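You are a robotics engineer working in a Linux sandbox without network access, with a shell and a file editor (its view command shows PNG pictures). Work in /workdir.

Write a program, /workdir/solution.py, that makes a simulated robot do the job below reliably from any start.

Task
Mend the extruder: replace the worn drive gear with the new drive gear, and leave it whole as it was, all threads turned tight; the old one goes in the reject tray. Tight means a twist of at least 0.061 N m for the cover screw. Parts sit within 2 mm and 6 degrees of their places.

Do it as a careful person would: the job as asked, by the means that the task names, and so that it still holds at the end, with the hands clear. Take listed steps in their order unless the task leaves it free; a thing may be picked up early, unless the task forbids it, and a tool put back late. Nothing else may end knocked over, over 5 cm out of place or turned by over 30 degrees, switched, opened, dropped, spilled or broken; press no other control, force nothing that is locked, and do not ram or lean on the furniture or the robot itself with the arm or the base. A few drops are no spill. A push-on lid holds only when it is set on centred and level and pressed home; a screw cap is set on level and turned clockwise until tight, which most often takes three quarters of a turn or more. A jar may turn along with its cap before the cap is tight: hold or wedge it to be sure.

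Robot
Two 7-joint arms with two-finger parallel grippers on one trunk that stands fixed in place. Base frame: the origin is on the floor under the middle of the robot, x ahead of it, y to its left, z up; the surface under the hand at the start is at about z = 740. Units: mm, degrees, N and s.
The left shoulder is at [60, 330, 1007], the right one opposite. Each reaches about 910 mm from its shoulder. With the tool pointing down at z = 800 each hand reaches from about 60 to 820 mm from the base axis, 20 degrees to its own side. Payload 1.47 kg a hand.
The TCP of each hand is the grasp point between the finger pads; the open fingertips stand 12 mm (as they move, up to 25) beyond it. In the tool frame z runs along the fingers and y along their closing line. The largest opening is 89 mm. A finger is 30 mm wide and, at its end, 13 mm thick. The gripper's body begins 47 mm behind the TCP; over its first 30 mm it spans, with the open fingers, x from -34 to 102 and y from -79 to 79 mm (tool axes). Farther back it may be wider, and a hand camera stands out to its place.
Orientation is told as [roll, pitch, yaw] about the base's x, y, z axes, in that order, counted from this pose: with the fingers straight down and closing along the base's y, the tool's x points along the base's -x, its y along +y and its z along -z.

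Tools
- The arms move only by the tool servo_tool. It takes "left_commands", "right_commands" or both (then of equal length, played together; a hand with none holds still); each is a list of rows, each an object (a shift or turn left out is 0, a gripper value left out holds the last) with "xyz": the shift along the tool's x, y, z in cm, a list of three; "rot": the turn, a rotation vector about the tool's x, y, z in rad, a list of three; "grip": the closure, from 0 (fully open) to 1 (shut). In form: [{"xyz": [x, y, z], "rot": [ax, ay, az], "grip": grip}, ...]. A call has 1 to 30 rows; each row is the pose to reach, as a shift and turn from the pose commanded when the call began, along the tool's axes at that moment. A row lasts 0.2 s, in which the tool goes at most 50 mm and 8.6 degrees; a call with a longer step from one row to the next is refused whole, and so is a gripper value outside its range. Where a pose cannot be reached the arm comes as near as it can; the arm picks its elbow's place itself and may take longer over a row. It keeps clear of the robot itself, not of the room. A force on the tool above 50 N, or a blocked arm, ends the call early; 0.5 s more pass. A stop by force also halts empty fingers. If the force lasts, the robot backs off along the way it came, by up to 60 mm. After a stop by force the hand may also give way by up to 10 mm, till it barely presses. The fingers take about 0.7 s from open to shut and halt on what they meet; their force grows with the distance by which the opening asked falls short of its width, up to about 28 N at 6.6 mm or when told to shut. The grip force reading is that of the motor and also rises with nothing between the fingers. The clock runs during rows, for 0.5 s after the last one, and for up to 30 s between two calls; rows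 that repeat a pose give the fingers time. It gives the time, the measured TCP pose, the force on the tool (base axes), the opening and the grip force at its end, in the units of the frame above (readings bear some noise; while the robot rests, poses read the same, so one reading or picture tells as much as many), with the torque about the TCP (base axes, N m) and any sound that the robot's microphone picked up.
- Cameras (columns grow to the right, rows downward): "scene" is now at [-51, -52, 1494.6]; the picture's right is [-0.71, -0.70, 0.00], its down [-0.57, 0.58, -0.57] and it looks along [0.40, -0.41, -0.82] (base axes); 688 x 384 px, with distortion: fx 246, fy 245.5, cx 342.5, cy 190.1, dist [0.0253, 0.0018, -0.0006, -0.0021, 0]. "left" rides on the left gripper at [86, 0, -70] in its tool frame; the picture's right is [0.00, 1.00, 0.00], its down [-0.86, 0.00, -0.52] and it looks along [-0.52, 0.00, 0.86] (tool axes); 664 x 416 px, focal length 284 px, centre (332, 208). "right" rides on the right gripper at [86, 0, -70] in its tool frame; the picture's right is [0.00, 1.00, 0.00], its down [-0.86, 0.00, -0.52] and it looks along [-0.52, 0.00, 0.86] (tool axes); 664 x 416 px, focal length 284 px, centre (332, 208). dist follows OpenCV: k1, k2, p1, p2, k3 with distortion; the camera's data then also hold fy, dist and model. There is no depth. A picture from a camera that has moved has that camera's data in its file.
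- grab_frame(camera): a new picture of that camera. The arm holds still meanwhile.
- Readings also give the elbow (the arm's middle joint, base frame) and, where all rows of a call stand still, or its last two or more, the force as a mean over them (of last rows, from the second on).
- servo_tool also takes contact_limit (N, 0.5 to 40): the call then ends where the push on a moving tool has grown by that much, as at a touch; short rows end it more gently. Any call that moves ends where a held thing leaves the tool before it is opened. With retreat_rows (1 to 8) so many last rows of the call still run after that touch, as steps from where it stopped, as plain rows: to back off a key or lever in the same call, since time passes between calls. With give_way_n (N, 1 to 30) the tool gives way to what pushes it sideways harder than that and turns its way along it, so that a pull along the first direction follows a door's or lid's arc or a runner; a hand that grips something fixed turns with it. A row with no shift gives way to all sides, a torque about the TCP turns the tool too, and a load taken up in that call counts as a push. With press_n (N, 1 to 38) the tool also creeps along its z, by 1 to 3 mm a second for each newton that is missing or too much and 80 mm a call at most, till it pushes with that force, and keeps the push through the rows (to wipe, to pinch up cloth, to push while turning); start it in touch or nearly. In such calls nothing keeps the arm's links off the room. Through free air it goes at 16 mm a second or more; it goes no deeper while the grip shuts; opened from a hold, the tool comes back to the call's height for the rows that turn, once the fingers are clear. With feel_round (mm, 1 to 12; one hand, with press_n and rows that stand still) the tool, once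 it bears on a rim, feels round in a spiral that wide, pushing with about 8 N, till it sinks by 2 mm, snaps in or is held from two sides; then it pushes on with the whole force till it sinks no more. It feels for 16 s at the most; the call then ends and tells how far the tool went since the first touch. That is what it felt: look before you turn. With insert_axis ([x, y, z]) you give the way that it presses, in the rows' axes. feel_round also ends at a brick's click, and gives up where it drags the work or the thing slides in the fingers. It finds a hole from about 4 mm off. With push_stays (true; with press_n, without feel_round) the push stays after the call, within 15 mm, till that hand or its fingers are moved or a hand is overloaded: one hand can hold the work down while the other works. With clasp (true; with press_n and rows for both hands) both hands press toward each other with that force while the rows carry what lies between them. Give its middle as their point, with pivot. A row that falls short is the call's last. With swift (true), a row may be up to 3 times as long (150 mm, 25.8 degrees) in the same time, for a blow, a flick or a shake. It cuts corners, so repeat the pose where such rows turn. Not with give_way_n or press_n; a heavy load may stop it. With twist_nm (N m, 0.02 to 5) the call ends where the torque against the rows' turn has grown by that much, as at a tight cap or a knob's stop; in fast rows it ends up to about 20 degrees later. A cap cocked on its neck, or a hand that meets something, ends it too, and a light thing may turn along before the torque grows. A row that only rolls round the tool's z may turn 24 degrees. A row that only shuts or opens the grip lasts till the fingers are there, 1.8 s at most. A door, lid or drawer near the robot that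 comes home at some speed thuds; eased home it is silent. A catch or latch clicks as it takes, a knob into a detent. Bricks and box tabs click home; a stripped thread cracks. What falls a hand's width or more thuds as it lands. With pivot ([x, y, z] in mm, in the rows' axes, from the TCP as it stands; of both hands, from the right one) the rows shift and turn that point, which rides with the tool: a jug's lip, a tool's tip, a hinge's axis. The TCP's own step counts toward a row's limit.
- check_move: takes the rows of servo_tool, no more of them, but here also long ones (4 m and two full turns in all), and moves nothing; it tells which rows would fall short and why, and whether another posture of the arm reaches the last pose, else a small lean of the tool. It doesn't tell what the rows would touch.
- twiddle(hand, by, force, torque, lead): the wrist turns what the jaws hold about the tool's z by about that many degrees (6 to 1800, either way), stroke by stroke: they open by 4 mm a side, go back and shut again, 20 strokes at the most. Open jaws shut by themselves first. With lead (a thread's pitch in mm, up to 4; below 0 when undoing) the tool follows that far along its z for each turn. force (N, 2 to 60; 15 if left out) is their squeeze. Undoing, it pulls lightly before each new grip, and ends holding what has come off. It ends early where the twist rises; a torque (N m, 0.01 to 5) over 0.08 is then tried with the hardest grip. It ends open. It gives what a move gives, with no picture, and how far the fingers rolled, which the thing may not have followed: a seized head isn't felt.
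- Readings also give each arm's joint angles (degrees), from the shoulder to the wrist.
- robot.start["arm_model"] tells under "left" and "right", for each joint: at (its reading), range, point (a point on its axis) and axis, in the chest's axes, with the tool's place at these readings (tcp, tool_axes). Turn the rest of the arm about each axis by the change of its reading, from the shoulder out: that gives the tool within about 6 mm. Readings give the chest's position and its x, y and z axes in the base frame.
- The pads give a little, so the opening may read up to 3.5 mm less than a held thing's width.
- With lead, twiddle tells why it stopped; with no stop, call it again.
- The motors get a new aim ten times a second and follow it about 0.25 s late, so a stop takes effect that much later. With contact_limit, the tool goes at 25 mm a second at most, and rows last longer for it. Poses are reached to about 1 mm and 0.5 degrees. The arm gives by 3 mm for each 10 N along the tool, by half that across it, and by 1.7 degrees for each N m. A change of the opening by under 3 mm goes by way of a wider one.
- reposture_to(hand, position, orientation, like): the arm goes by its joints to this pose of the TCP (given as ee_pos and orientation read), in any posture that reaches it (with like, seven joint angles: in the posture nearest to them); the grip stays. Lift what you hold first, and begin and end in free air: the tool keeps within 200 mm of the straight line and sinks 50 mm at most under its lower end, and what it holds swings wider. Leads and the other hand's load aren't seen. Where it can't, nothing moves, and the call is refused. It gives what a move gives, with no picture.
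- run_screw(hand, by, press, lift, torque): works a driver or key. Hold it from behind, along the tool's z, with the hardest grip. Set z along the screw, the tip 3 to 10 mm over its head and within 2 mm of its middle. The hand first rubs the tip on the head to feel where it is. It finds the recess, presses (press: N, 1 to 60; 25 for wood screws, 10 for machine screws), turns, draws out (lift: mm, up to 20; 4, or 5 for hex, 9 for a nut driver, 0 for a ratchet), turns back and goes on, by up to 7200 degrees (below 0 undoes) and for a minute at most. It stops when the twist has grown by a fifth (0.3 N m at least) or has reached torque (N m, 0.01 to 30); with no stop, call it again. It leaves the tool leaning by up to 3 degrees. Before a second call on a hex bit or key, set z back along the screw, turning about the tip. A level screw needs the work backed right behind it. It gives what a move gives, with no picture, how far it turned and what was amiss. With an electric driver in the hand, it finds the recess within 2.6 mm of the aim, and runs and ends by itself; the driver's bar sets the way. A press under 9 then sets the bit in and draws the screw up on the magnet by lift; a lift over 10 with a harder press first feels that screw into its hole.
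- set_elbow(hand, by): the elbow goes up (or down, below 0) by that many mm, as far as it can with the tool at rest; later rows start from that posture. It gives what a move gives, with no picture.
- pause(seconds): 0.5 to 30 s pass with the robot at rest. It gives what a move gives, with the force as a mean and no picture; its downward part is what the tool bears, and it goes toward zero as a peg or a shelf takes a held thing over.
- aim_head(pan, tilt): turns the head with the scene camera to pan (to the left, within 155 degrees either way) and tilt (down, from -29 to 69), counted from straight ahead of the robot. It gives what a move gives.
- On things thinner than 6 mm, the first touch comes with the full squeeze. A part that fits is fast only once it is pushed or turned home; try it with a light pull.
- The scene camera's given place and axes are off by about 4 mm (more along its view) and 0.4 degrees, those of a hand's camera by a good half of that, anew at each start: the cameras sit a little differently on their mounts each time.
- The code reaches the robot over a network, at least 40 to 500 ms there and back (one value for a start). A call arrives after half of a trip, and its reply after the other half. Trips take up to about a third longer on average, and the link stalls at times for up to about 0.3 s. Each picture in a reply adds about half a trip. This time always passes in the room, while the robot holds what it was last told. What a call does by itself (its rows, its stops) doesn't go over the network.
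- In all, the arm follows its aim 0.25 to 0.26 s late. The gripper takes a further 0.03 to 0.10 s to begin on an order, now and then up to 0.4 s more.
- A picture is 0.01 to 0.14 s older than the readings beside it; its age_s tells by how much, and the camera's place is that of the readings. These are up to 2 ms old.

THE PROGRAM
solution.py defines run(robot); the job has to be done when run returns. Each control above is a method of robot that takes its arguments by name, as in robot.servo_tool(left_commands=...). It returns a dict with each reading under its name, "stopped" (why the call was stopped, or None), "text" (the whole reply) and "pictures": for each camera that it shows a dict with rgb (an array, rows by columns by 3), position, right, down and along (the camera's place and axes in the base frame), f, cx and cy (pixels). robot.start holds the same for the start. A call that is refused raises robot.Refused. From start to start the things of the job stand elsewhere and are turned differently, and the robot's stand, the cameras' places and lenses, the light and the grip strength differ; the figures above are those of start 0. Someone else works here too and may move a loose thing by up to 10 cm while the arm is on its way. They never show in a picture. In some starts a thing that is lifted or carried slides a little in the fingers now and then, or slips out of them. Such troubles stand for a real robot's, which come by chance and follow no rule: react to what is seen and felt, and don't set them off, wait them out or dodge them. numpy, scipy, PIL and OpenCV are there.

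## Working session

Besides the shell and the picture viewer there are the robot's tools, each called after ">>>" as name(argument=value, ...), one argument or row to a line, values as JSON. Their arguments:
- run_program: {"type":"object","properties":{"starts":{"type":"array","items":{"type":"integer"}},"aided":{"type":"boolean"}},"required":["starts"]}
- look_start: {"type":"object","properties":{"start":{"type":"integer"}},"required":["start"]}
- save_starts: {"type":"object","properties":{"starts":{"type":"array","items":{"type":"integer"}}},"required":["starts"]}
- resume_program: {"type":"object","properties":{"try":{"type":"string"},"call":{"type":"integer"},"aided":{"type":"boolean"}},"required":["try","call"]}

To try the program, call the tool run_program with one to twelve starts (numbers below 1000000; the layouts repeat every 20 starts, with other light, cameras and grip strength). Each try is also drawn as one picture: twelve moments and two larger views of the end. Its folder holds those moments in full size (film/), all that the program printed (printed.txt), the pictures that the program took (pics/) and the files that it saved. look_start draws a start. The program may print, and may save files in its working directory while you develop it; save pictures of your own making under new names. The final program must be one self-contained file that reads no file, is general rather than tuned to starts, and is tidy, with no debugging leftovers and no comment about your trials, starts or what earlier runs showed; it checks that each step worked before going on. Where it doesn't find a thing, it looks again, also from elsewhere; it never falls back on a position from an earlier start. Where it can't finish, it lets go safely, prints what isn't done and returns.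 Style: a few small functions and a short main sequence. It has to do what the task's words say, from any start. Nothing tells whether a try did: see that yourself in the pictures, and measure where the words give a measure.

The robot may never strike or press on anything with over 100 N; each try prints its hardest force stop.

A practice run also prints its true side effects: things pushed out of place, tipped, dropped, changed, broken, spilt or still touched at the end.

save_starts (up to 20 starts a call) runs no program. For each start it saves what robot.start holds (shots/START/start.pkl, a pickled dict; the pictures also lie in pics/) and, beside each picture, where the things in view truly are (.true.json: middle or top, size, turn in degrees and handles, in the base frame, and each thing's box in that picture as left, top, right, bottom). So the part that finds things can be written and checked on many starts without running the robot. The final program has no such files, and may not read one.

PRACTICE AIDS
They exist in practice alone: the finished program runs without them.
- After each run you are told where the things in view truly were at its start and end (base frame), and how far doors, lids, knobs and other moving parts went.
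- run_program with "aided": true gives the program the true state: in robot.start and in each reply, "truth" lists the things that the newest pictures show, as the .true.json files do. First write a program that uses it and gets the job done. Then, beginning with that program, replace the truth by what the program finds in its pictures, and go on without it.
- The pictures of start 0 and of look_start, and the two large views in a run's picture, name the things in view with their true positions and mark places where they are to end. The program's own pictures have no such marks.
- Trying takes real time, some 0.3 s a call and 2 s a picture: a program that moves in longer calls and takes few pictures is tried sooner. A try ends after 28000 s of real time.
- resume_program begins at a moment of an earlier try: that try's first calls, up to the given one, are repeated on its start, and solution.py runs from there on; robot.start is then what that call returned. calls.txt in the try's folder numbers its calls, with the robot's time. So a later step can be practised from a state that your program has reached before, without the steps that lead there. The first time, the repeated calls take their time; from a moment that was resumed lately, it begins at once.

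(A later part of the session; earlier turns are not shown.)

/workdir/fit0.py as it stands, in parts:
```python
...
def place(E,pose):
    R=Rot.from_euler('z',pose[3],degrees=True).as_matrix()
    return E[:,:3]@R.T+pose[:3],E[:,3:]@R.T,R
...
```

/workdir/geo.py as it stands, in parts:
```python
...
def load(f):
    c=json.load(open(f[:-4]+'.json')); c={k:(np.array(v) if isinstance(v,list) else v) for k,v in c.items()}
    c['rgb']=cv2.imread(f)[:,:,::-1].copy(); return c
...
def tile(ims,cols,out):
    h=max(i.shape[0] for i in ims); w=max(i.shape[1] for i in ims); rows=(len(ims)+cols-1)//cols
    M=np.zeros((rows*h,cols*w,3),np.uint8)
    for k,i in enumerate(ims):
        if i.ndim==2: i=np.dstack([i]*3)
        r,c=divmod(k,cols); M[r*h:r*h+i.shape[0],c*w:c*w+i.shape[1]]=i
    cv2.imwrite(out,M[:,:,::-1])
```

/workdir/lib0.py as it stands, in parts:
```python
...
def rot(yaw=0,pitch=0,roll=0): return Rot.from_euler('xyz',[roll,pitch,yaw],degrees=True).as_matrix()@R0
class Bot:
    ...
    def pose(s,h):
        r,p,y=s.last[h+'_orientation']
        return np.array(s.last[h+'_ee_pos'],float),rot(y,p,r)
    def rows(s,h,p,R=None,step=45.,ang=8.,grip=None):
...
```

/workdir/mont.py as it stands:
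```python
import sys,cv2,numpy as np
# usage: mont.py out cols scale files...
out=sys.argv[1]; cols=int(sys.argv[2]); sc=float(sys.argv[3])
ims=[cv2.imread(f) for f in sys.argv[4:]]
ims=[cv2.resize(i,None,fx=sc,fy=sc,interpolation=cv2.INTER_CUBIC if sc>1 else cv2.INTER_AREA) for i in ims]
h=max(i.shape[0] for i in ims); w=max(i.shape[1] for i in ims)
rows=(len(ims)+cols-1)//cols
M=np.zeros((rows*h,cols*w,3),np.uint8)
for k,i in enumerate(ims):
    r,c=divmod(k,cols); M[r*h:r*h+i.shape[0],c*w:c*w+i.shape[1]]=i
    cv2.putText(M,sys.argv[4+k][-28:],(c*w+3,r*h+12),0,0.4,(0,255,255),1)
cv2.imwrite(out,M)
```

>>> resume_program(
  try="015_start2",
  call=334,
  aided=true,
)

```text
start 2: the program ran to its end; ended at 1022 s after 72 calls; force stops 0; side effects: none; picture: runs/019_start2/film.png
truly, at the start (base frame, mm): extruder middle [437.0, 26.0, 786.0], turned -64.0 degrees; extruder cover middle [439.0, 26.0, 824.0], turned -64.0 degrees; new drive gear middle [253.0, 117.0, 755.0], turned 148.0 degrees; cover screw middle [456.0, 35.0, 823.0], turned -64.0 degrees; reject top [465.0, -171.0, 752.0], turned -91.0 degrees; hex screwdriver middle [325.0, -159.0, 809.0], turned -91.0 degrees; reject tray middle [465.0, -171.0, 759.0], turned -91.0 degrees; extruder kit board middle [387.0, 30.0, 770.0], turned -91.0 degrees; extruder leaflet middle [679.0, 24.0, 873.0], turned -90.0 degrees
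truly, at the end (base frame, mm): extruder middle [443.0, 25.0, 786.0], turned -68.0 degrees; extruder cover middle [444.0, 25.0, 824.0], turned -66.0 degrees; cover screw middle [462.0, 33.0, 823.0], turned 0.0 degrees; worn drive gear middle [463.0, -172.0, 759.0], turned -90.0 degrees; reject top [465.0, -171.0, 752.0], turned -91.0 degrees; extruder kit board middle [387.0, 30.0, 770.0], turned -91.0 degrees; extruder leaflet middle [679.0, 24.0, 873.0], turned -90.0 degrees; reject tray middle [465.0, -171.0, 759.0], turned -91.0 degrees; hex screwdriver middle [325.0, -159.0, 809.0], turned -91.0 degrees
0.1 15 t: 775.2 | fingers rolled: 165.0 | strokes: 6 | stopped: the twist at the wrist rose to the torque asked for [461.4, 34.2, 855.6] [1.3, -0.5, -145.1] screw 10.0 ext -67.0 -66.0
  settled 7 [ 0.3 -0.7 -0.3]
0.1 15 t: 808.0 | fingers rolled: 154.0 | strokes: 4 | stopped: the twist at the wrist rose to the torque asked for [461.0, 33.4, 855.2] [0.4, -0.3, -146.7] screw 8.0 ext -67.0 -66.0
  settled 0 [ 0.   0.2 -0.3]
0.1 15 t: 840.4 | fingers rolled: 179.0 | strokes: 5 | stopped: the twist at the wrist rose to the torque asked for [461.0, 34.1, 856.0] [0.1, 0.0, -88.9] screw 6.0 ext -67.0 -66.0
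  settled 7 [ 0.4 -0.2  0.6]
0.07 15 t: 860.7 | fingers rolled: 2.0 | strokes: 2 | stopped: the twist at the wrist rose to the torque asked for [461.3, 33.2, 856.0] [0.1, 0.1, -91.5] screw 5.0 ext -67.0 -66.0
  settled 7 [-0.1  0.1  0.5]
0.07 28 t: 880.8 | fingers rolled: 2.0 | strokes: 2 | stopped: the twist at the wrist rose to the torque asked for [461.3, 33.6, 856.0] [0.2, -0.4, -93.1] screw 5.0 ext -67.0 -66.0
  settled 7 [ 1.1  0.  -0.5]
0.1 28 t: 933.8 | fingers rolled: 297.0 | strokes: 7 | stopped: the twist at the wrist rose to the torque asked for [461.4, 33.1, 855.5] [0.4, 0.5, -104.5] screw 2.0 ext -68.0 -66.0
  settled 1 [ 0.3 -0.1  0. ]
0.12 15 t: 968.7 | fingers rolled: 194.0 | strokes: 5 | stopped: the twist at the wrist rose to the torque asked for [461.7, 33.1, 855.3] [0.2, -0.2, -164.5] screw 0.0 ext -68.0 -66.0
  settled 7 [ 0.2 -0.4  1.2]
0.15 15 t: 980.4 | fingers rolled: 0.0 | strokes: 0 | stopped: the grip shut on nothing [460.5, 32.8, 858.2] [-0.1, 0.3, -164.5] screw 0.0 ext -68.0 -66.0
  settled 7 [0.7 0.4 2.7]
0.2 15 t: 1017.1 | fingers rolled: 143.0 | strokes: 4 | stopped: it turns too hard, or the strokes slip, at about 0.16 N m [462.2, 33.1, 855.0] [-0.6, 0.0, -150.0] screw 0.0 ext -68.0 -66.0
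  settled 4 [ 0.  -0.2 -0.2]
```

```bash
cd /workdir && python - <<'EOF'
import pickle,numpy as np
d=pickle.load(open('shots/8/start.pkl','rb'))
print(d.keys())
for h in ('left','right'):
    m=d['arm_model'][h]; print(m if isinstance(m,str) else {k:v for k,v in m.items()})
print({k:(v if k!='rgb' else v.shape) for k,v in d['pictures']['scene'].items()})
print({k:(v if k!='rgb' else v.shape) for k,v in d['pictures']['left'].items()})
for s in range(20):
    d=pickle.load(open(f'shots/{s}/start.pkl','rb')); print(s,d['left_joint angles'],d['right_joint angles'],d['pictures']['left']['f'],d['pictures']['right']['f'],d['left_width'])
EOF
cat > ex17.py <<'EOF'
import time
def run(robot):
    b=Bot(robot)
    def chk(h,poses):
        p0,Rc=b.pose(h); rows=[]
        for p,R in poses:
            rows.append({'xyz':list(Rc.T@(np.array(p,float)-p0)/10),'rot':list(Rot.from_matrix(Rc.T@R).as_rotvec())})
        t=time.time(); r=robot.check_move(**{h+'_commands':rows}); print(h,[p for p,R in poses][-1],round(time.time()-t,2),{k:v for k,v in r.items() if k not in('truth',)})
    for h in('left','right'):
        chk(h,[((601,94,950),rot(-21,30)),((601,94,839),rot(-21,30))])
        chk(h,[((601,94,950),rot(-21,0)),((601,94,845),rot(-21,0))])
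        chk(h,[((450,0,950),rot(60,30)),((450,0,839),rot(120,30))])
        chk(h,[((450,0,950),rot(-60,30)),((450,0,839),rot(-120,30))])
        chk(h,[((450,0,950),rot(-90,0)),((450,0,950),rot(-179,0)),((450,0,950),rot(-270,0)),((450,0,839),rot(-330,30))])
        chk(h,[((450,0,950),rot(90,0)),((450,0,950),rot(179,0)),((450,0,950),rot(270,0)),((450,0,839),rot(330,30))])
EOF
cat lib0.py ex17.py > solution.py
```

```text
dict_keys(['stopped', 'text', 't', 'left_ee_pos', 'left_orientation', 'left_contact_force', 'left_moment', 'left_width', 'left_finger_force', 'left_joint angles', 'left_elbow', 'right_ee_pos', 'right_orientation', 'right_contact_force', 'right_moment', 'right_width', 'right_finger_force', 'right_joint angles', 'right_elbow', 'chest position', 'chest axes', 'head pan, tilt', 'pictures', 'arm_model'])
{'at': [45.06, -30.76, -23.06, 119.04, -11.56, 89.67, -154.95], 'range': [[-175.0, 175.0], [-116.0, 118.0], [-175.0, 175.0], [-3.0, 181.0], [-175.0, 175.0], [-95.0, 178.0], [-175.0, 175.0]], 'point': [[60.0, 330.0, 0.0], [60.0, 330.0, 0.0], [-45.8, 436.1, 251.8], [-2.0, 421.2, 276.5], [315.3, 290.2, 350.5], [315.3, 290.2, 350.5], [384.2, 258.0, 253.5]], 'axis': [[0.0, 0.0, -1.0], [0.7078, 0.7064, 0.0], [0.3613, -0.362, -0.8593], [0.4135, 0.8882, -0.2003], [-0.9061, 0.4231, 0.0057], [0.4231, 0.9061, 0.0], [0.0, 0.0, 1.0]], 'slides': [False, False, False, False, False, False, False], 'tcp': [384.2, 258.0, 103.7], 'tool_axes': [[-1.0, -0.0004, 0.0], [-0.0004, 1.0, 0.0], [0.0, 0.0, -1.0]]}
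{'at': [26.71, -1.78, 5.44, 111.68, 0.18, 70.09, -147.94], 'range': [[-175.0, 175.0], [-116.0, 118.0], [-175.0, 175.0], [-3.0, 181.0], [-175.0, 175.0], [-95.0, 178.0], [-175.0, 175.0]], 'point': [[60.0, -330.0, 0.0], [60.0, -330.0, 0.0], [51.9, -334.1, 292.9], [96.3, -306.2, 294.5], [391.4, -120.9, 250.7], [391.4, -120.9, 250.7], [455.8, -80.5, 153.7]], 'axis': [[0.0, 0.0, 1.0], [-0.4495, 0.8933, 0.0], [-0.0278, -0.014, 0.9995], [-0.5321, 0.8467, -0.0029], [0.7966, 0.4994, -0.3405], [-0.5312, 0.8472, 0.0], [0.0001, 0.0, -1.0]], 'slides': [False, False, False, False, False, False, False], 'tcp': [455.8, -80.5, 3.9], 'tool_axes': [[-1.0, -0.0005, 0.0], [-0.0005, 1.0, 0.0], [0.0001, 0.0, -1.0]]}
{'position': array([ -27.8,   13.6, 1497.9]), 'right': array([ 0.1807, -0.9835,  0.    ]), 'down': array([-0.7796, -0.1432, -0.6097]), 'along': array([ 0.5997,  0.1102, -0.7926]), 'f': 244.4, 'cx': 342.5, 'cy': 190.1, 'fy': 243.9, 'dist': array([ 0.0253,  0.0018, -0.0006, -0.0021,  0.    ]), 'model': 'radial', 'age_s': 0.037, 'rgb': (384, 688, 3)}
{'position': array([ 298.7,  257.8, 1180.7]), 'right': array([1.e-04, 1.e+00, 2.e-04]), 'down': array([ 8.550e-01, -2.000e-04,  5.186e-01]), 'along': array([ 5.186e-01,  1.000e-04, -8.550e-01]), 'f': 284.4, 'cx': 332.0, 'cy': 208.0, 'age_s': 0.043, 'rgb': (416, 664, 3)}
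0 [17.3, 17.4, 22.5, 86.3, -6.7, 77.6, -139.7] [-75.4, -21.1, 50.7, 122.6, 17.0, 71.9, 148.0] 284.4 284.4 89.0
1 [69.0, -39.0, -37.5, 119.4, -22.5, 93.1, -143.0] [53.5, -17.7, -15.1, 116.3, -4.6, 80.9, -140.2] 284.4 284.4 88.8
2 [52.4, -29.9, -17.4, 120.3, -8.6, 88.5, -142.5] [83.3, -18.5, -50.0, 116.3, -14.5, 76.3, -141.6] 284.4 284.4 88.6
3 [29.2, 2.6, 6.5, 103.6, -0.3, 73.8, -144.3] [-102.6, -28.8, 84.6, 105.6, 29.2, 78.9, 155.0] 284.4 284.4 88.9
4 [44.0, -26.2, -22.0, 124.5, -9.6, 80.2, -154.2] [33.4, -6.0, -3.8, 115.0, -0.4, 71.1, -150.3] 284.4 284.4 88.6
5 [40.2, -15.1, -2.9, 114.0, -0.8, 81.0, -142.5] [71.7, -47.4, -39.9, 126.8, -28.2, 92.7, -139.3] 284.4 284.4 88.9
6 [42.3, -10.8, -36.5, 120.0, -6.8, 68.8, -171.2] [60.4, -11.1, -31.1, 120.0, -6.1, 69.6, -148.2] 284.4 284.4 88.7
7 [-69.2, -18.7, 40.1, 109.6, 12.0, 85.0, 148.4] [29.2, 9.3, 11.8, 94.7, -2.0, 76.2, -138.7] 284.4 284.4 88.8
8 [45.1, -30.8, -23.1, 119.0, -11.6, 89.7, -154.9] [26.7, -1.8, 5.4, 111.7, 0.2, 70.1, -147.9] 284.4 284.4 88.8
9 [72.4, -29.0, -60.3, 118.3, -25.5, 78.2, -158.9] [82.9, -22.8, -51.6, 124.5, -18.7, 71.1, -140.2] 284.4 284.4 88.5
10 [54.3, -26.8, -28.4, 117.0, -12.4, 87.0, -150.7] [37.6, -8.2, 3.2, 106.5, 0.4, 81.7, -139.4] 284.4 284.4 88.8
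11 [64.6, -29.4, -25.4, 119.1, -12.2, 88.0, -137.4] [-56.5, 28.8, 76.2, 96.4, -28.6, 77.8, -155.6] 284.4 284.4 88.8
12 [66.5, -45.3, -37.0, 125.9, -25.3, 92.7, -142.6] [42.4, -13.1, -3.9, 109.1, -0.9, 84.0, -141.4] 284.4 284.4 88.7
13 [-39.3, -24.3, 20.5, 125.9, 8.5, 77.2, 157.5] [6.7, 23.5, 31.3, 80.8, -12.2, 79.0, -141.8] 284.4 284.4 88.7
14 [39.7, -14.1, -14.0, 119.5, -3.5, 74.2, -152.8] [75.5, -41.7, -40.5, 118.9, -25.7, 94.7, -139.3] 284.4 284.4 88.7
15 [36.5, -26.1, -17.0, 129.5, -7.6, 75.7, -157.0] [83.9, -26.6, -49.6, 118.2, -20.3, 80.4, -139.0] 284.4 284.4 88.6
16 [60.5, -20.0, -21.0, 114.0, -7.1, 84.7, -138.7] [78.4, -35.3, -44.1, 119.0, -23.7, 88.1, -139.2] 284.4 284.4 88.8
17 [37.8, -35.0, -20.3, 128.0, -11.5, 85.4, -158.1] [13.9, 6.8, 20.6, 99.2, -2.5, 74.4, -145.1] 284.4 284.4 88.8
18 [36.5, -24.3, -15.7, 122.5, -6.5, 81.0, -156.8] [47.6, -19.4, -11.0, 119.6, -3.7, 79.5, -142.1] 284.4 284.4 88.7
19 [-58.2, -31.3, 38.9, 130.0, 19.6, 76.0, 151.5] [24.6, 6.1, 13.6, 103.5, -1.5, 70.6, -141.3] 284.4 284.4 88.9
```

>>> run_program(
  starts=[8],
  aided=true,
)

```text
start 8: the program ran to its end; ended at 3 s after 12 calls; force stops 0; side effects: none; picture: runs/020_start8/film.png
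truly, at the start (base frame, mm): extruder middle [601.0, 94.0, 786.0], turned -111.0 degrees; extruder cover middle [602.0, 94.0, 824.0], turned -111.0 degrees; new drive gear middle [385.0, 208.0, 755.0], turned -126.0 degrees; reject top [457.0, -19.0, 752.0], turned 155.0 degrees; hex screwdriver middle [482.0, -147.0, 809.0], turned -90.0 degrees; reject tray middle [457.0, -19.0, 759.0], turned 155.0 degrees; extruder kit board middle [543.0, 43.0, 770.0], turned -90.0 degrees
truly, at the end (base frame, mm): extruder middle [601.0, 94.0, 786.0], turned -111.0 degrees; extruder cover middle [602.0, 94.0, 824.0], turned -111.0 degrees; new drive gear middle [385.0, 208.0, 755.0], turned -126.0 degrees; reject top [457.0, -19.0, 752.0], turned 155.0 degrees; hex screwdriver middle [482.0, -147.0, 809.0], turned -90.0 degrees; reject tray middle [457.0, -19.0, 759.0], turned 155.0 degrees; extruder kit board middle [543.0, 43.0, 770.0], turned -90.0 degrees
 would meet the other arm; short by 31.0 mm and 9.0 degrees; no clear posture reaches the last pose from here; it does with the tool turned by [-11.0, 6.0, 8.0] degrees about the base axes)', 'left hand would fall short': 'row 1, 2, 3, 4 (row 1: the arm would meet the other arm; short by 31.0 mm and 9.0 degrees; no clear posture reaches the last pose from here; it does with the tool turned by [-11.0, 6.0, 8.0] degrees about the base axes)', 'pictures': {}}
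right (601, 94, 839) 0.73 {'stopped': None, 'text': 'right hand would fall short: row 1, 2 (row 1: the arm is stretched; short by 59.0 mm and 9.0 degrees; no clear posture reaches the last pose from here; it does with the tool turned by [24.0, -9.0, -15.0] degrees about the base axes)', 'right hand would fall short': 'row 1, 2 (row 1: the arm is stretched; short by 59.0 mm and 9.0 degrees; no clear posture reaches the last pose from here; it does with the tool turned by [24.0, -9.0, -15.0] degrees about the base axes)', 'pictures': {}}
right (601, 94, 845) 0.37 {'stopped': None, 'text': 'every row is in reach', 'every row is in reach': '', 'pictures': {}}
right (450, 0, 839) 0.66 {'stopped': None, 'text': 'right hand would fall short: row 2 (row 2: joint 7 at its end (1 is at the shoulder); short by 75.0 mm and 42.0 degrees; another posture of the arm reaches the last pose)', 'right hand would fall short': 'row 2 (row 2: joint 7 at its end (1 is at the shoulder); short by 75.0 mm and 42.0 degrees; another posture of the arm reaches the last pose)', 'pictures': {}}
right (450, 0, 839) 0.37 {'stopped': None, 'text': 'every row is in reach', 'every row is in reach': '', 'pictures': {}}
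right (450, 0, 839) 1.68 {'stopped': None, 'text': 'right hand would fall short: row 3 (row 3: joint 7 at its end (1 is at the shoulder); short by 0.0 mm and 7.0 degrees; another posture of the arm reaches the last pose)', 'right hand would fall short': 'row 3 (row 3: joint 7 at its end (1 is at the shoulder); short by 0.0 mm and 7.0 degrees; another posture of the arm reaches the last pose)', 'pictures': {}}
right (450, 0, 839) 1.1 {'stopped': None, 'text': 'right hand would fall short: row 1, 2, 3 (row 1: joint 7 at its end (1 is at the shoulder); short by 8.0 mm and 8.0 degrees; another posture of the arm reaches the last pose)', 'right hand would fall short': 'row 1, 2, 3 (row 1: joint 7 at its end (1 is at the shoulder); short by 8.0 mm and 8.0 degrees; another posture of the arm reaches the last pose)', 'pictures': {}}
```

```bash
cd /workdir && cut -c1-330 runs/020_start8/printed.txt
```

```text
left (601, 94, 839) 0.63 {'stopped': None, 'text': 'left hand would fall short: row 1, 2 (row 1: joint 7 at its end (1 is at the shoulder); short by 27.0 mm and 3.0 degrees; no clear posture reaches the last pose from here; it does with the tool turned by [-5.0, -14.0, 0.0] degrees about the base axes)', 'left hand would fall sh
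left (601, 94, 845) 0.37 {'stopped': None, 'text': 'every row is in reach', 'every row is in reach': '', 'pictures': {}}
left (450, 0, 839) 0.44 {'stopped': None, 'text': 'every row is in reach', 'every row is in reach': '', 'pictures': {}}
left (450, 0, 839) 0.75 {'stopped': None, 'text': 'left hand would fall short: row 1, 2 (row 1: the arm would meet the other arm; short by 114.0 mm and 25.0 degrees; no clear posture reaches the last pose from here; it does with the tool turned by [5.0, -13.0, -5.0] degrees about the base axes)', 'left hand would fall short': 'r
left (450, 0, 839) 3.43 {'stopped': None, 'text': 'left hand would fall short: row 1, 2, 3, 4 (row 1: the arm would meet the other arm; short by 43.0 mm and 12.0 degrees; another posture of the arm reaches the last pose)', 'left hand would fall short': 'row 1, 2, 3, 4 (row 1: the arm would meet the other arm; short by 43.0 mm an
left (450, 0, 839) 4.9 {'stopped': None, 'text': 'left hand would fall short: row 1, 2, 3, 4 (row 1: the arm would meet the other arm; short by 31.0 mm and 9.0 degrees; no clear posture reaches the last pose from here; it does with the tool turned by [-11.0, 6.0, 8.0] degrees about the base axes)', 'left hand would fall short': 
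right (601, 94, 839) 0.73 {'stopped': None, 'text': 'right hand would fall short: row 1, 2 (row 1: the arm is stretched; short by 59.0 mm and 9.0 degrees; no clear posture reaches the last pose from here; it does with the tool turned by [24.0, -9.0, -15.0] degrees about the base axes)', 'right hand would fall short': 'row 1, 2 (
right (601, 94, 845) 0.37 {'stopped': None, 'text': 'every row is in reach', 'every row is in reach': '', 'pictures': {}}
right (450, 0, 839) 0.66 {'stopped': None, 'text': 'right hand would fall short: row 2 (row 2: joint 7 at its end (1 is at the shoulder); short by 75.0 mm and 42.0 degrees; another posture of the arm reaches the last pose)', 'right hand would fall short': 'row 2 (row 2: joint 7 at its end (1 is at the shoulder); short by 75.0 mm
right (450, 0, 839) 0.37 {'stopped': None, 'text': 'every row is in reach', 'every row is in reach': '', 'pictures': {}}
right (450, 0, 839) 1.68 {'stopped': None, 'text': 'right hand would fall short: row 3 (row 3: joint 7 at its end (1 is at the shoulder); short by 0.0 mm and 7.0 degrees; another posture of the arm reaches the last pose)', 'right hand would fall short': 'row 3 (row 3: joint 7 at its end (1 is at the shoulder); short by 0.0 mm an
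right (450, 0, 839) 1.1 {'stopped': None, 'text': 'right hand would fall short: row 1, 2, 3 (row 1: joint 7 at its end (1 is at the shoulder); short by 8.0 mm and 8.0 degrees; another posture of the arm reaches the last pose)', 'right hand would fall short': 'row 1, 2, 3 (row 1: joint 7 at its end (1 is at the shoulder); short b
```

```bash
cd /workdir && ls runs/011_start2/film runs/009_start2/film; python mont.py v/a.png 2 1.0 $(ls runs/012_start2/film/* | tail -4)
```

```text
runs/009_start2/film:
00_279s.png
01_294s.png
02_294s.png
03_310s.png
04_327s.png
05_345s.png
06_345s.png
07_365s.png
08_385s.png
09_407s.png
10_407s.png
11_411s.png

runs/011_start2/film:
00_408s.png
01_408s.png
02_430s.png
03_430s.png
04_454s.png
05_454s.png
06_479s.png
07_479s.png
08_505s.png
09_505s.png
10_513s.png
11_513s.png
```

View /workdir/v/a.png

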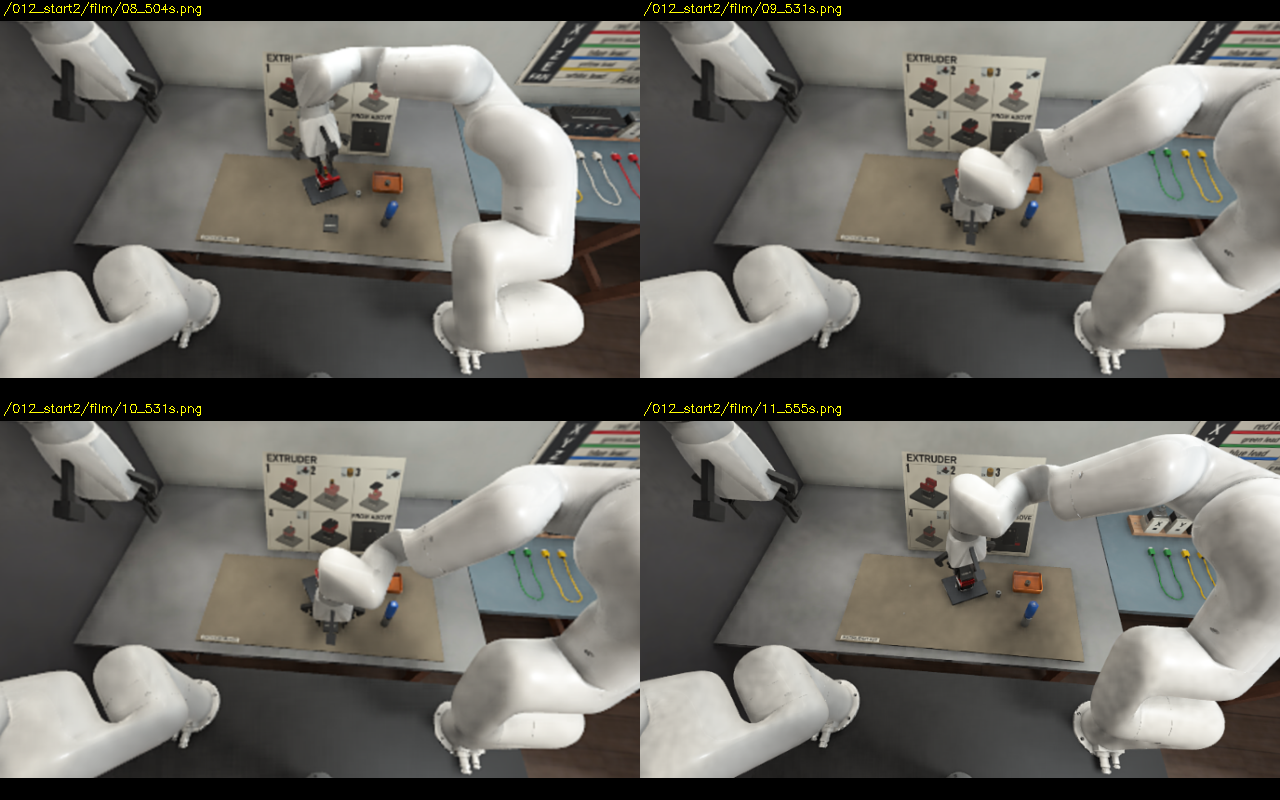

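```bash
cd /workdir && cat > t1.py <<'EOF'
import pickle,numpy as np,cv2
from geo import tile
ims=[]
for s in (0,3,5,6,7,8,12,13,14,16,17,19):
    c=pickle.load(open(f'shots/{s}/start.pkl','rb'))['pictures']['scene']
    X,Y=np.meshgrid(np.arange(1100,0,-4.),np.arange(1000,-700,-4.),indexing='ij')
    d=np.stack([X,Y,X*0+744],-1)-c['position']; z=d@c['along']; x=d@c['right']/z; y=d@c['down']/z
    k=1+c['dist'][0]*(x*x+y*y)
    im=cv2.remap(c['rgb'],(c['cx']+c['f']*x*k).astype('f4'),(c['cy']+c['fy']*y*k).astype('f4'),1)
    for yy in (800,600,400,0,-400): cv2.line(im,(int((1000-yy)/4),0),(int((1000-yy)/4),275),(0,255,0),1)
    for xx in (200,400,600,800): cv2.line(im,(0,int((1100-xx)/4)),(425,int((1100-xx)/4)),(0,255,255),1)
    cv2.putText(im,str(s),(3,15),0,.6,(255,255,0),2); ims.append(im)
tile(ims,4,'v/a.png')
EOF
python t1.py
```

```text
(no output)
```

View /workdir/v/a.png

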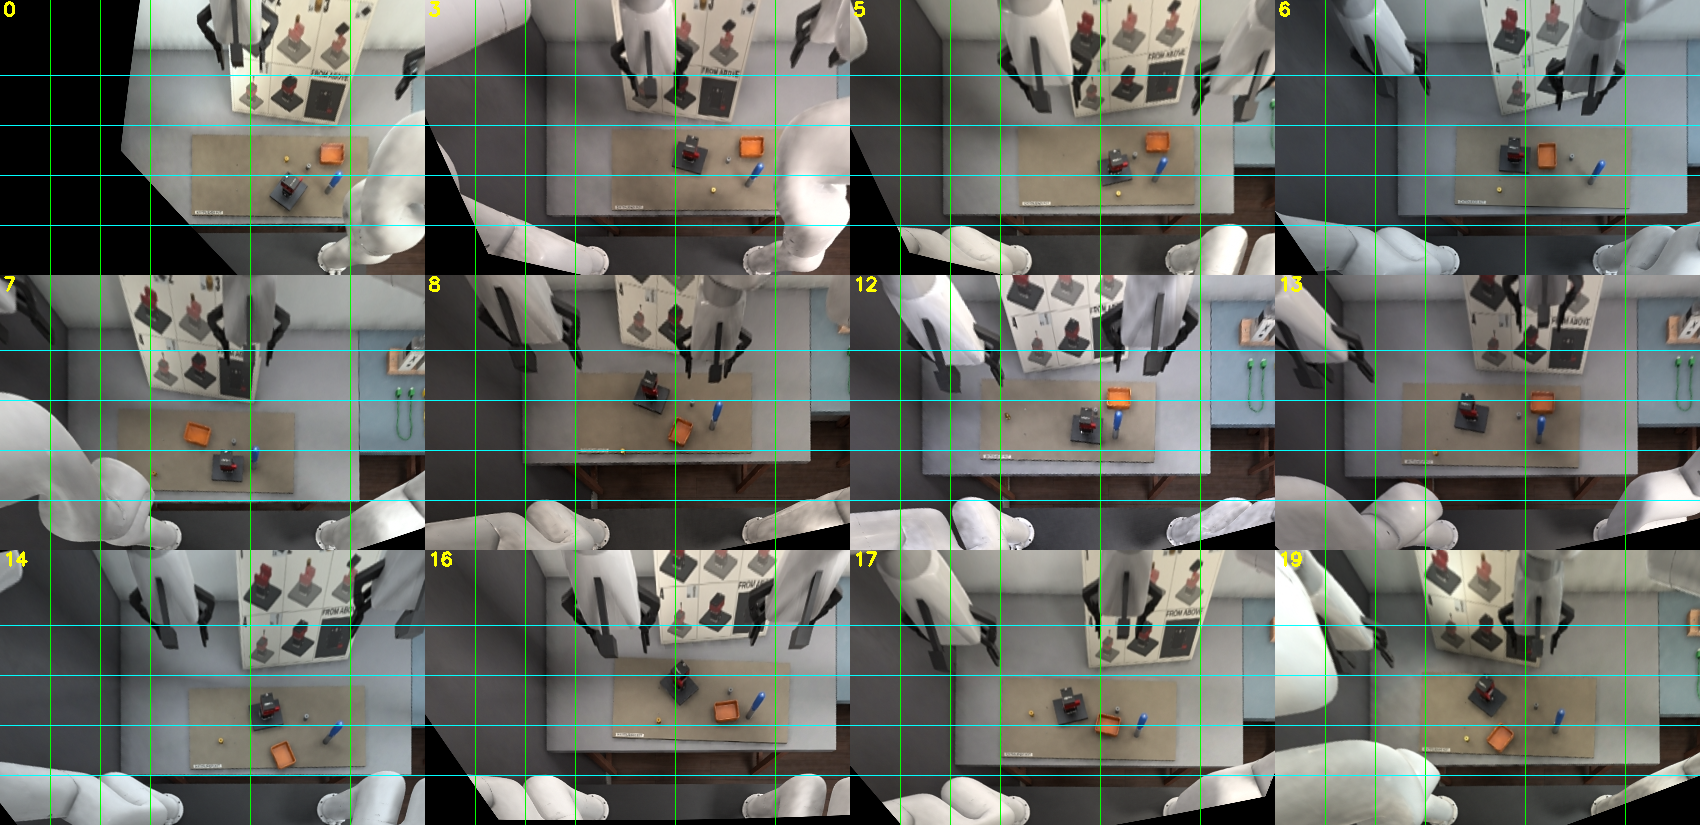

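```bash
cd /workdir && sed -e 's/F \[.*J/J/' runs/008_start2/printed.txt | tail -28
```

```text
 t 307.6 pos [457.3, 36.9, 859.3] ori [-0.6, 27.7, 26.7] J [15.5, 50.7, 40.7, 69.8, -19.6, 95.3, -152.5] STOP None
 t 309.4 pos [456.4, 36.8, 859.5] ori [0.9, 28.3, 26.9] J [14.7, 50.9, 41.0, 70.0, -18.7, 95.2, -152.9] STOP None
repeat
 t 312.2 pos [456.3, 36.5, 859.8] ori [0.9, 28.3, 26.9] J [14.7, 50.8, 41.0, 70.1, -18.6, 95.2, -152.8] STOP None
 t 315.1 pos [456.7, 36.8, 859.9] ori [0.9, 28.3, 26.9] J [14.8, 50.9, 41.0, 69.8, -18.7, 95.3, -152.9] STOP None
 t 317.9 pos [457.5, 35.3, 860.4] ori [0.9, 28.3, 26.9] J [14.6, 50.8, 41.0, 69.9, -18.6, 95.4, -153.0] STOP None
 t 320.7 pos [457.1, 36.4, 861.0] ori [0.9, 28.3, 26.9] J [14.7, 50.8, 41.0, 69.7, -18.6, 95.4, -152.9] STOP None
 t 323.6 pos [456.8, 36.7, 859.9] ori [0.9, 28.3, 26.9] J [14.8, 50.9, 41.0, 69.8, -18.6, 95.3, -152.9] STOP None
 t 326.4 pos [457.8, 36.6, 859.5] ori [0.9, 28.3, 26.8] J [14.9, 51.1, 40.9, 69.5, -18.7, 95.4, -153.0] STOP None
 t 329.2 pos [457.3, 37.2, 859.5] ori [0.9, 28.3, 26.9] J [14.9, 51.1, 40.9, 69.5, -18.7, 95.4, -152.9] STOP None
 t 332.1 pos [456.6, 37.4, 860.0] ori [0.9, 28.3, 26.9] J [14.9, 51.0, 40.9, 69.5, -18.6, 95.4, -152.9] STOP None
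small steps
 t 333.7 pos [456.5, 37.4, 860.0] ori [0.9, 28.3, 26.9] J [14.9, 51.0, 40.9, 69.6, -18.6, 95.4, -152.9] STOP None
 t 334.8 pos [456.5, 37.4, 860.0] ori [0.9, 28.3, 26.9] J [14.9, 51.0, 40.9, 69.6, -18.6, 95.4, -152.9] STOP None
 t 335.8 pos [456.5, 37.4, 860.0] ori [0.9, 28.3, 26.9] J [14.9, 51.0, 40.9, 69.6, -18.6, 95.4, -152.9] STOP None
 t 336.9 pos [457.8, 36.5, 860.0] ori [0.9, 28.3, 26.9] J [14.8, 51.0, 40.9, 69.5, -18.7, 95.5, -153.0] STOP None
 t 337.9 pos [457.7, 36.6, 860.0] ori [0.9, 28.3, 26.9] J [14.9, 51.0, 40.9, 69.5, -18.7, 95.5, -153.0] STOP None
 t 339.0 pos [457.7, 36.6, 860.0] ori [0.9, 28.3, 26.9] J [14.9, 51.0, 40.9, 69.5, -18.7, 95.5, -153.0] STOP None
 t 340.1 pos [458.8, 36.8, 860.2] ori [0.9, 28.3, 26.9] J [15.0, 51.2, 40.8, 69.1, -18.7, 95.6, -153.1] STOP None
 t 341.1 pos [458.7, 36.8, 860.1] ori [0.9, 28.3, 26.9] J [15.0, 51.2, 40.8, 69.1, -18.7, 95.6, -153.1] STOP None
 t 342.2 pos [458.7, 36.8, 860.1] ori [0.9, 28.3, 26.9] J [15.0, 51.2, 40.8, 69.1, -18.7, 95.6, -153.1] STOP None
 t 343.2 pos [458.7, 36.8, 860.1] ori [0.9, 28.3, 26.9] J [15.0, 51.2, 40.8, 69.1, -18.7, 95.6, -153.1] STOP None
 t 344.3 pos [457.5, 36.6, 860.0] ori [0.9, 28.3, 26.9] J [14.9, 51.0, 40.9, 69.5, -18.7, 95.4, -153.0] STOP None
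 t 345.4 pos [457.6, 36.6, 860.0] ori [0.9, 28.3, 26.9] J [14.9, 51.0, 40.9, 69.5, -18.7, 95.5, -153.0] STOP None
 t 346.4 pos [457.6, 36.6, 860.0] ori [0.9, 28.3, 26.9] J [14.9, 51.0, 40.9, 69.5, -18.7, 95.5, -153.0] STOP None
 t 347.5 pos [457.6, 36.6, 860.0] ori [0.9, 28.3, 26.9] J [14.9, 51.0, 40.9, 69.5, -18.7, 95.5, -153.0] STOP None
 t 348.6 pos [457.6, 36.6, 860.0] ori [0.9, 28.3, 26.9] J [14.9, 51.0, 40.9, 69.5, -18.7, 95.5, -153.0] STOP None
 t 349.6 pos [456.6, 36.6, 860.1] ori [0.9, 28.3, 26.9] J [14.7, 50.9, 41.0, 69.8, -18.6, 95.3, -152.9] STOP None
```

```bash
mkdir -p /workdir/src && cd /workdir/src && cat > a_base.py <<'EOF'
"""Swap the extruder's worn drive gear for the new one.

A thing's place is (x, y, z of its underside, yaw). A hand's pose is (x, y, z, heading, lean):
the heading points to the camera's side of the gripper, and the fingers lean towards it.
Units: mm, degrees, N.
"""
import cv2
import numpy as np
from scipy.spatial.transform import Rotation


class Stuck(Exception):
    """The job cannot go on."""


# ------------------------------------------------------------------ geometry

def wrap(angle):
    return (angle + 180.0) % 360.0 - 180.0


def bearing(vector):
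    return np.degrees(np.arctan2(vector[1], vector[0]))


def turn(yaw):
    c, s = np.cos(np.radians(yaw)), np.sin(np.radians(yaw))
    return np.array([[c, -s, 0], [s, c, 0], [0, 0, 1.0]])


def tool_axes(pose):
    c, s = np.cos(np.radians(pose[4])), np.sin(np.radians(pose[4]))
    return turn(pose[3]) @ np.array([[c, 0, s], [0, -1, 0], [s, 0, -c]])


def to_base(place, points):
    return np.asarray(points, float) @ turn(place[3]).T + place[:3]


def to_local(place, points):
    return (np.asarray(points, float) - place[:3]) @ turn(place[3])


def raised(pose, by):
    return np.asarray(pose, float) + [0, 0, by, 0, 0]


def pose_at(point, heading, lean=0.0, ahead=0.0, up=0.0):
    return np.r_[point[:3] + turn(heading) @ [ahead, 0, up], heading, lean]


def box_points(boxes, spacing=10.0):
    """Points on the faces of boxes (x0, x1, y0, y1, z0, z1)."""
    points = []
    for box in boxes:
        ticks = [np.linspace(a, b, 2 + int((b - a) / spacing)) for a, b in np.reshape(box, (3, 2))]
        grid = np.stack(np.meshgrid(*ticks), -1).reshape(-1, 3)
        points.append(grid[np.any((grid == box[0::2]) | (grid == box[1::2]), axis=1)])
    return np.vstack(points)


def box_distance(points, boxes):
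    """The least distance from the points to the boxes; below 0 inside one."""
    boxes = np.asarray(boxes, float)
    gap = np.maximum(boxes[:, 0::2] - points[:, None], points[:, None] - boxes[:, 1::2])
    return (np.linalg.norm(np.maximum(gap, 0), axis=2) + np.minimum(gap.max(2), 0)).min()


# ------------------------------------------------------------------ the hands

def tip_reach(opening):
    """How far the fingertips stand beyond the TCP."""
    return np.interp(opening, [0, 8, 18, 27, 40, 53, 71, 89], [24.3, 24.9, 25.3, 25.1, 24.2, 22.2, 18.6, 12.3])


def finger_boxes(opening):
    half, tip = opening / 2, tip_reach(opening)
    one = [(-15, 15, half, half + 13, tip - 35, tip), (-17, 17, half, half + 35, -77, tip - 35)]
    return one + [(x0, x1, -y1, -y0, z0, z1) for x0, x1, y0, y1, z0, z1 in one]


BODY_BOXES = [(-36, 36, -60, 60, -150, -47), (36, 104, -28, 28, -110, -47), (-50, 50, -50, 50, -300, -150)]


def hand_points(opening):
    return np.vstack([box_points(finger_boxes(opening), 8), box_points(BODY_BOXES, 18)])


class Arm:
    """One arm with its newest readings."""

    def __init__(self, robot, side):
        self.robot, self.side = robot, side
        self.sign = 1 if side == "left" else -1
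        self.shoulder = np.array(robot.start["chest position"]) + [60, 330 * self.sign, 0]
        self.rest = np.array([330, 290 * self.sign, 1080, -10 * self.sign, 15.0])
        self.note(robot.start)

    def note(self, reply):
        self.reply = reply
        self.position = np.array(reply[self.side + "_ee_pos"], float)
        rotation = Rotation.from_euler("xyz", reply[self.side + "_orientation"], degrees=True)
        self.axes = rotation.as_matrix() * [-1, 1, -1]
        self.opening = reply[self.side + "_width"]
        self.aim = self.position
        return reply

    @property
    def pose(self):
        heading = bearing(self.axes[:, 1]) + 90
        lean = np.degrees(np.arctan2(self.axes[2, 0], -self.axes[2, 2]))
        return np.r_[self.position, heading, lean]

    def servo(self, rows, **options):
        return self.note(self.robot.servo_tool(**{self.side + "_commands": rows}, **options))

    def row(self, pose):
        return {"xyz": ((pose[:3] - self.aim) @ self.axes / 10).tolist(),
                "rot": Rotation.from_matrix(self.axes.T @ tool_axes(pose)).as_rotvec().tolist()}

    def follow(self, start, goal, step=40.0, **options):
        """Go along a straight line. Returns False if the arm was stopped."""
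        count = int(max(np.linalg.norm((goal - start)[:3]) / step, np.linalg.norm((goal - start)[3:]) / 7.5)) + 1
        path = np.linspace(start, goal, count + 1)[1:]
        for part in np.array_split(path, (count + 21) // 22):
            if self.servo([self.row(pose) for pose in part], **options)["stopped"]:
                return False
            if np.linalg.norm(self.position - part[-1, :3]) > 15:
                return False
            self.aim = (self.position + part[-1, :3]) / 2
        return True

    def move(self, goal, step=40.0, **options):
        start, goal = self.pose, np.array(goal, float)
        goal[3] = start[3] + wrap(goal[3] - start[3])
        return self.follow(start, goal, step, **options)

    def settle(self, goal, within=0.6):
        for _ in range(5):
            self.move(goal, step=10)
            if np.linalg.norm(self.position - goal[:3]) < within:
                break

    def feel(self, goal, force=3.0, step=1.5):
        """Go slowly towards the goal. Returns True if something was met on the way."""
        return not self.move(goal, step=step, contact_limit=force)

    def press(self, force, **options):
        down = (self.axes.T @ [0, 0, -1.0]).tolist()
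        return self.servo([{}] * 6, press_n=force, insert_axis=down, **options)

    def open(self, opening):
        self.servo([{"grip": float(np.clip(1 - opening / 89, 0, 1))}])

    def shut(self):
        self.open(0)

    def wrist(self, pose):
        """From the shoulder to the wrist, and the roll of the last joint, at a pose."""
        along = tool_axes(pose)[:, 2]
        out = pose[:3] - 247 * along - self.shoulder
        across = out - (out @ along) * along
        return out - 76 * across / np.linalg.norm(across), wrap(pose[3] - bearing(pose[:3] - self.shoulder))

    def ease(self, pose):
        """How well a pose suits the arm: 1 is comfortable, below 0 probably out of reach."""
        out, roll = self.wrist(pose)
        reach = np.linalg.norm(out)
        return min(1.0, (645 - reach) / 90, (reach - 190) / 110, (215 - abs(roll)) / 100, (130 - out[1] * self.sign) / 90)

    def unwound(self, poses):
        """The path from here through the poses, its headings counted so that the wrist avoids its stop."""
        path = [self.pose]
        joint = self.reply[self.side + "_joint angles"][6] * self.sign
        roll = joint + wrap(self.wrist(path[0])[1] - joint)
        for pose in poses:
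            pose, last = np.array(pose, float), path[-1]
            change = wrap(pose[3] - last[3])
            roll += change - wrap(bearing(pose[:3] - self.shoulder) - bearing(last[:3] - self.shoulder))
            if abs(roll) > 195 and abs(change) > 10:
                change, roll = change - 360 * np.sign(roll), roll - 360 * np.sign(roll)
            pose[3] = last[3] + change
            path.append(pose)
        return path

    def reaches(self, poses):
        path, rows = self.unwound(poses), []
        for start, goal in zip(path, path[1:]):
            count = int(abs(goal[3] - start[3]) / 70) + 1
            rows += [self.row(pose) for pose in np.linspace(start, goal, count + 1)[1:]]
        try:
            return "fall short" not in self.robot.check_move(**{self.side + "_commands": rows})["text"]
        except self.robot.Refused:
            return False
EOF
cat > ../ex20.py <<'EOF'

import pickle
def run(robot):
    arms={s:Arm(robot,s) for s in('left','right')}
    T={t['name']:t for t in robot.start['truth']}
    n=[0]
    def snap(a,tag):
        r=robot.grab_frame(camera=a.side)
        for t in r['truth']: T[t['name']]=t
        n[0]+=1
        pickle.dump(dict(pic=r['pictures'][a.side],side=a.side,position=a.position,axes=a.axes,opening=a.opening,truth=r['truth'],all=dict(T)),open(f'{n[0]:02d}_{tag}.pkl','wb'))
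    def go(a,*poses):
        ok=a.reaches(poses); path=a.unwound(poses)
        for s,g in zip(path,path[1:]):
            d=a.follow(s,g)
        print(a.side,np.round(poses[-1]),'ease',round(a.ease(np.array(poses[-1],float)),2),'reach',ok,'done',d,'J',a.reply[a.side+'_joint angles'],'elbow',a.reply[a.side+'_elbow'],a.reply['stopped'])
    for a in sorted(arms.values(),key=lambda a:-a.sign*a.position[1]):
        p=a.pose; q=a.rest.copy(); q[3]=p[3]; q[4]=0
        go(a,q); go(a,a.rest)
    for a in arms.values():
        for x,y in((350,230),(480,110)):
            go(a,[x,y*a.sign,1040,-20*a.sign,31]); snap(a,'survey')
        go(a,a.rest)
    E=np.r_[T['extruder']['centre'][:2],748,T['extruder']['yaw']]
    a=arms['left' if E[1]>0 else 'right']; psi=E[3]+90
    az=bearing(E[:3]-a.shoulder)
    go(a,pose_at(E,az,31,-40,170)); snap(a,'over')
    S=to_base(E,[0,21,81])
    go(a,pose_at(S,psi,0,0,80)); snap(a,'screw')
    a.open(18); go(a,pose_at(S,psi,0,0,45)); snap(a,'screw')
    a.open(89)
    go(a,pose_at(S,psi,45,-30,90)); snap(a,'lean')
    for name,up in(('new drive gear',60),('reject tray',70)):
        G=np.r_[T[name]['centre'][:2],748,0]
        b=arms['left' if G[1]>0 else 'right']
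        if b is not a: go(a,raised(a.pose,60),a.rest); a=b
        az=bearing(G[:3]-a.shoulder)
        go(a,pose_at(G,az,31,-40,170)); snap(a,'over_'+name[:3])
EOF
cd .. && cat src/a_base.py ex20.py > solution.py
```

```text
(no output)
```

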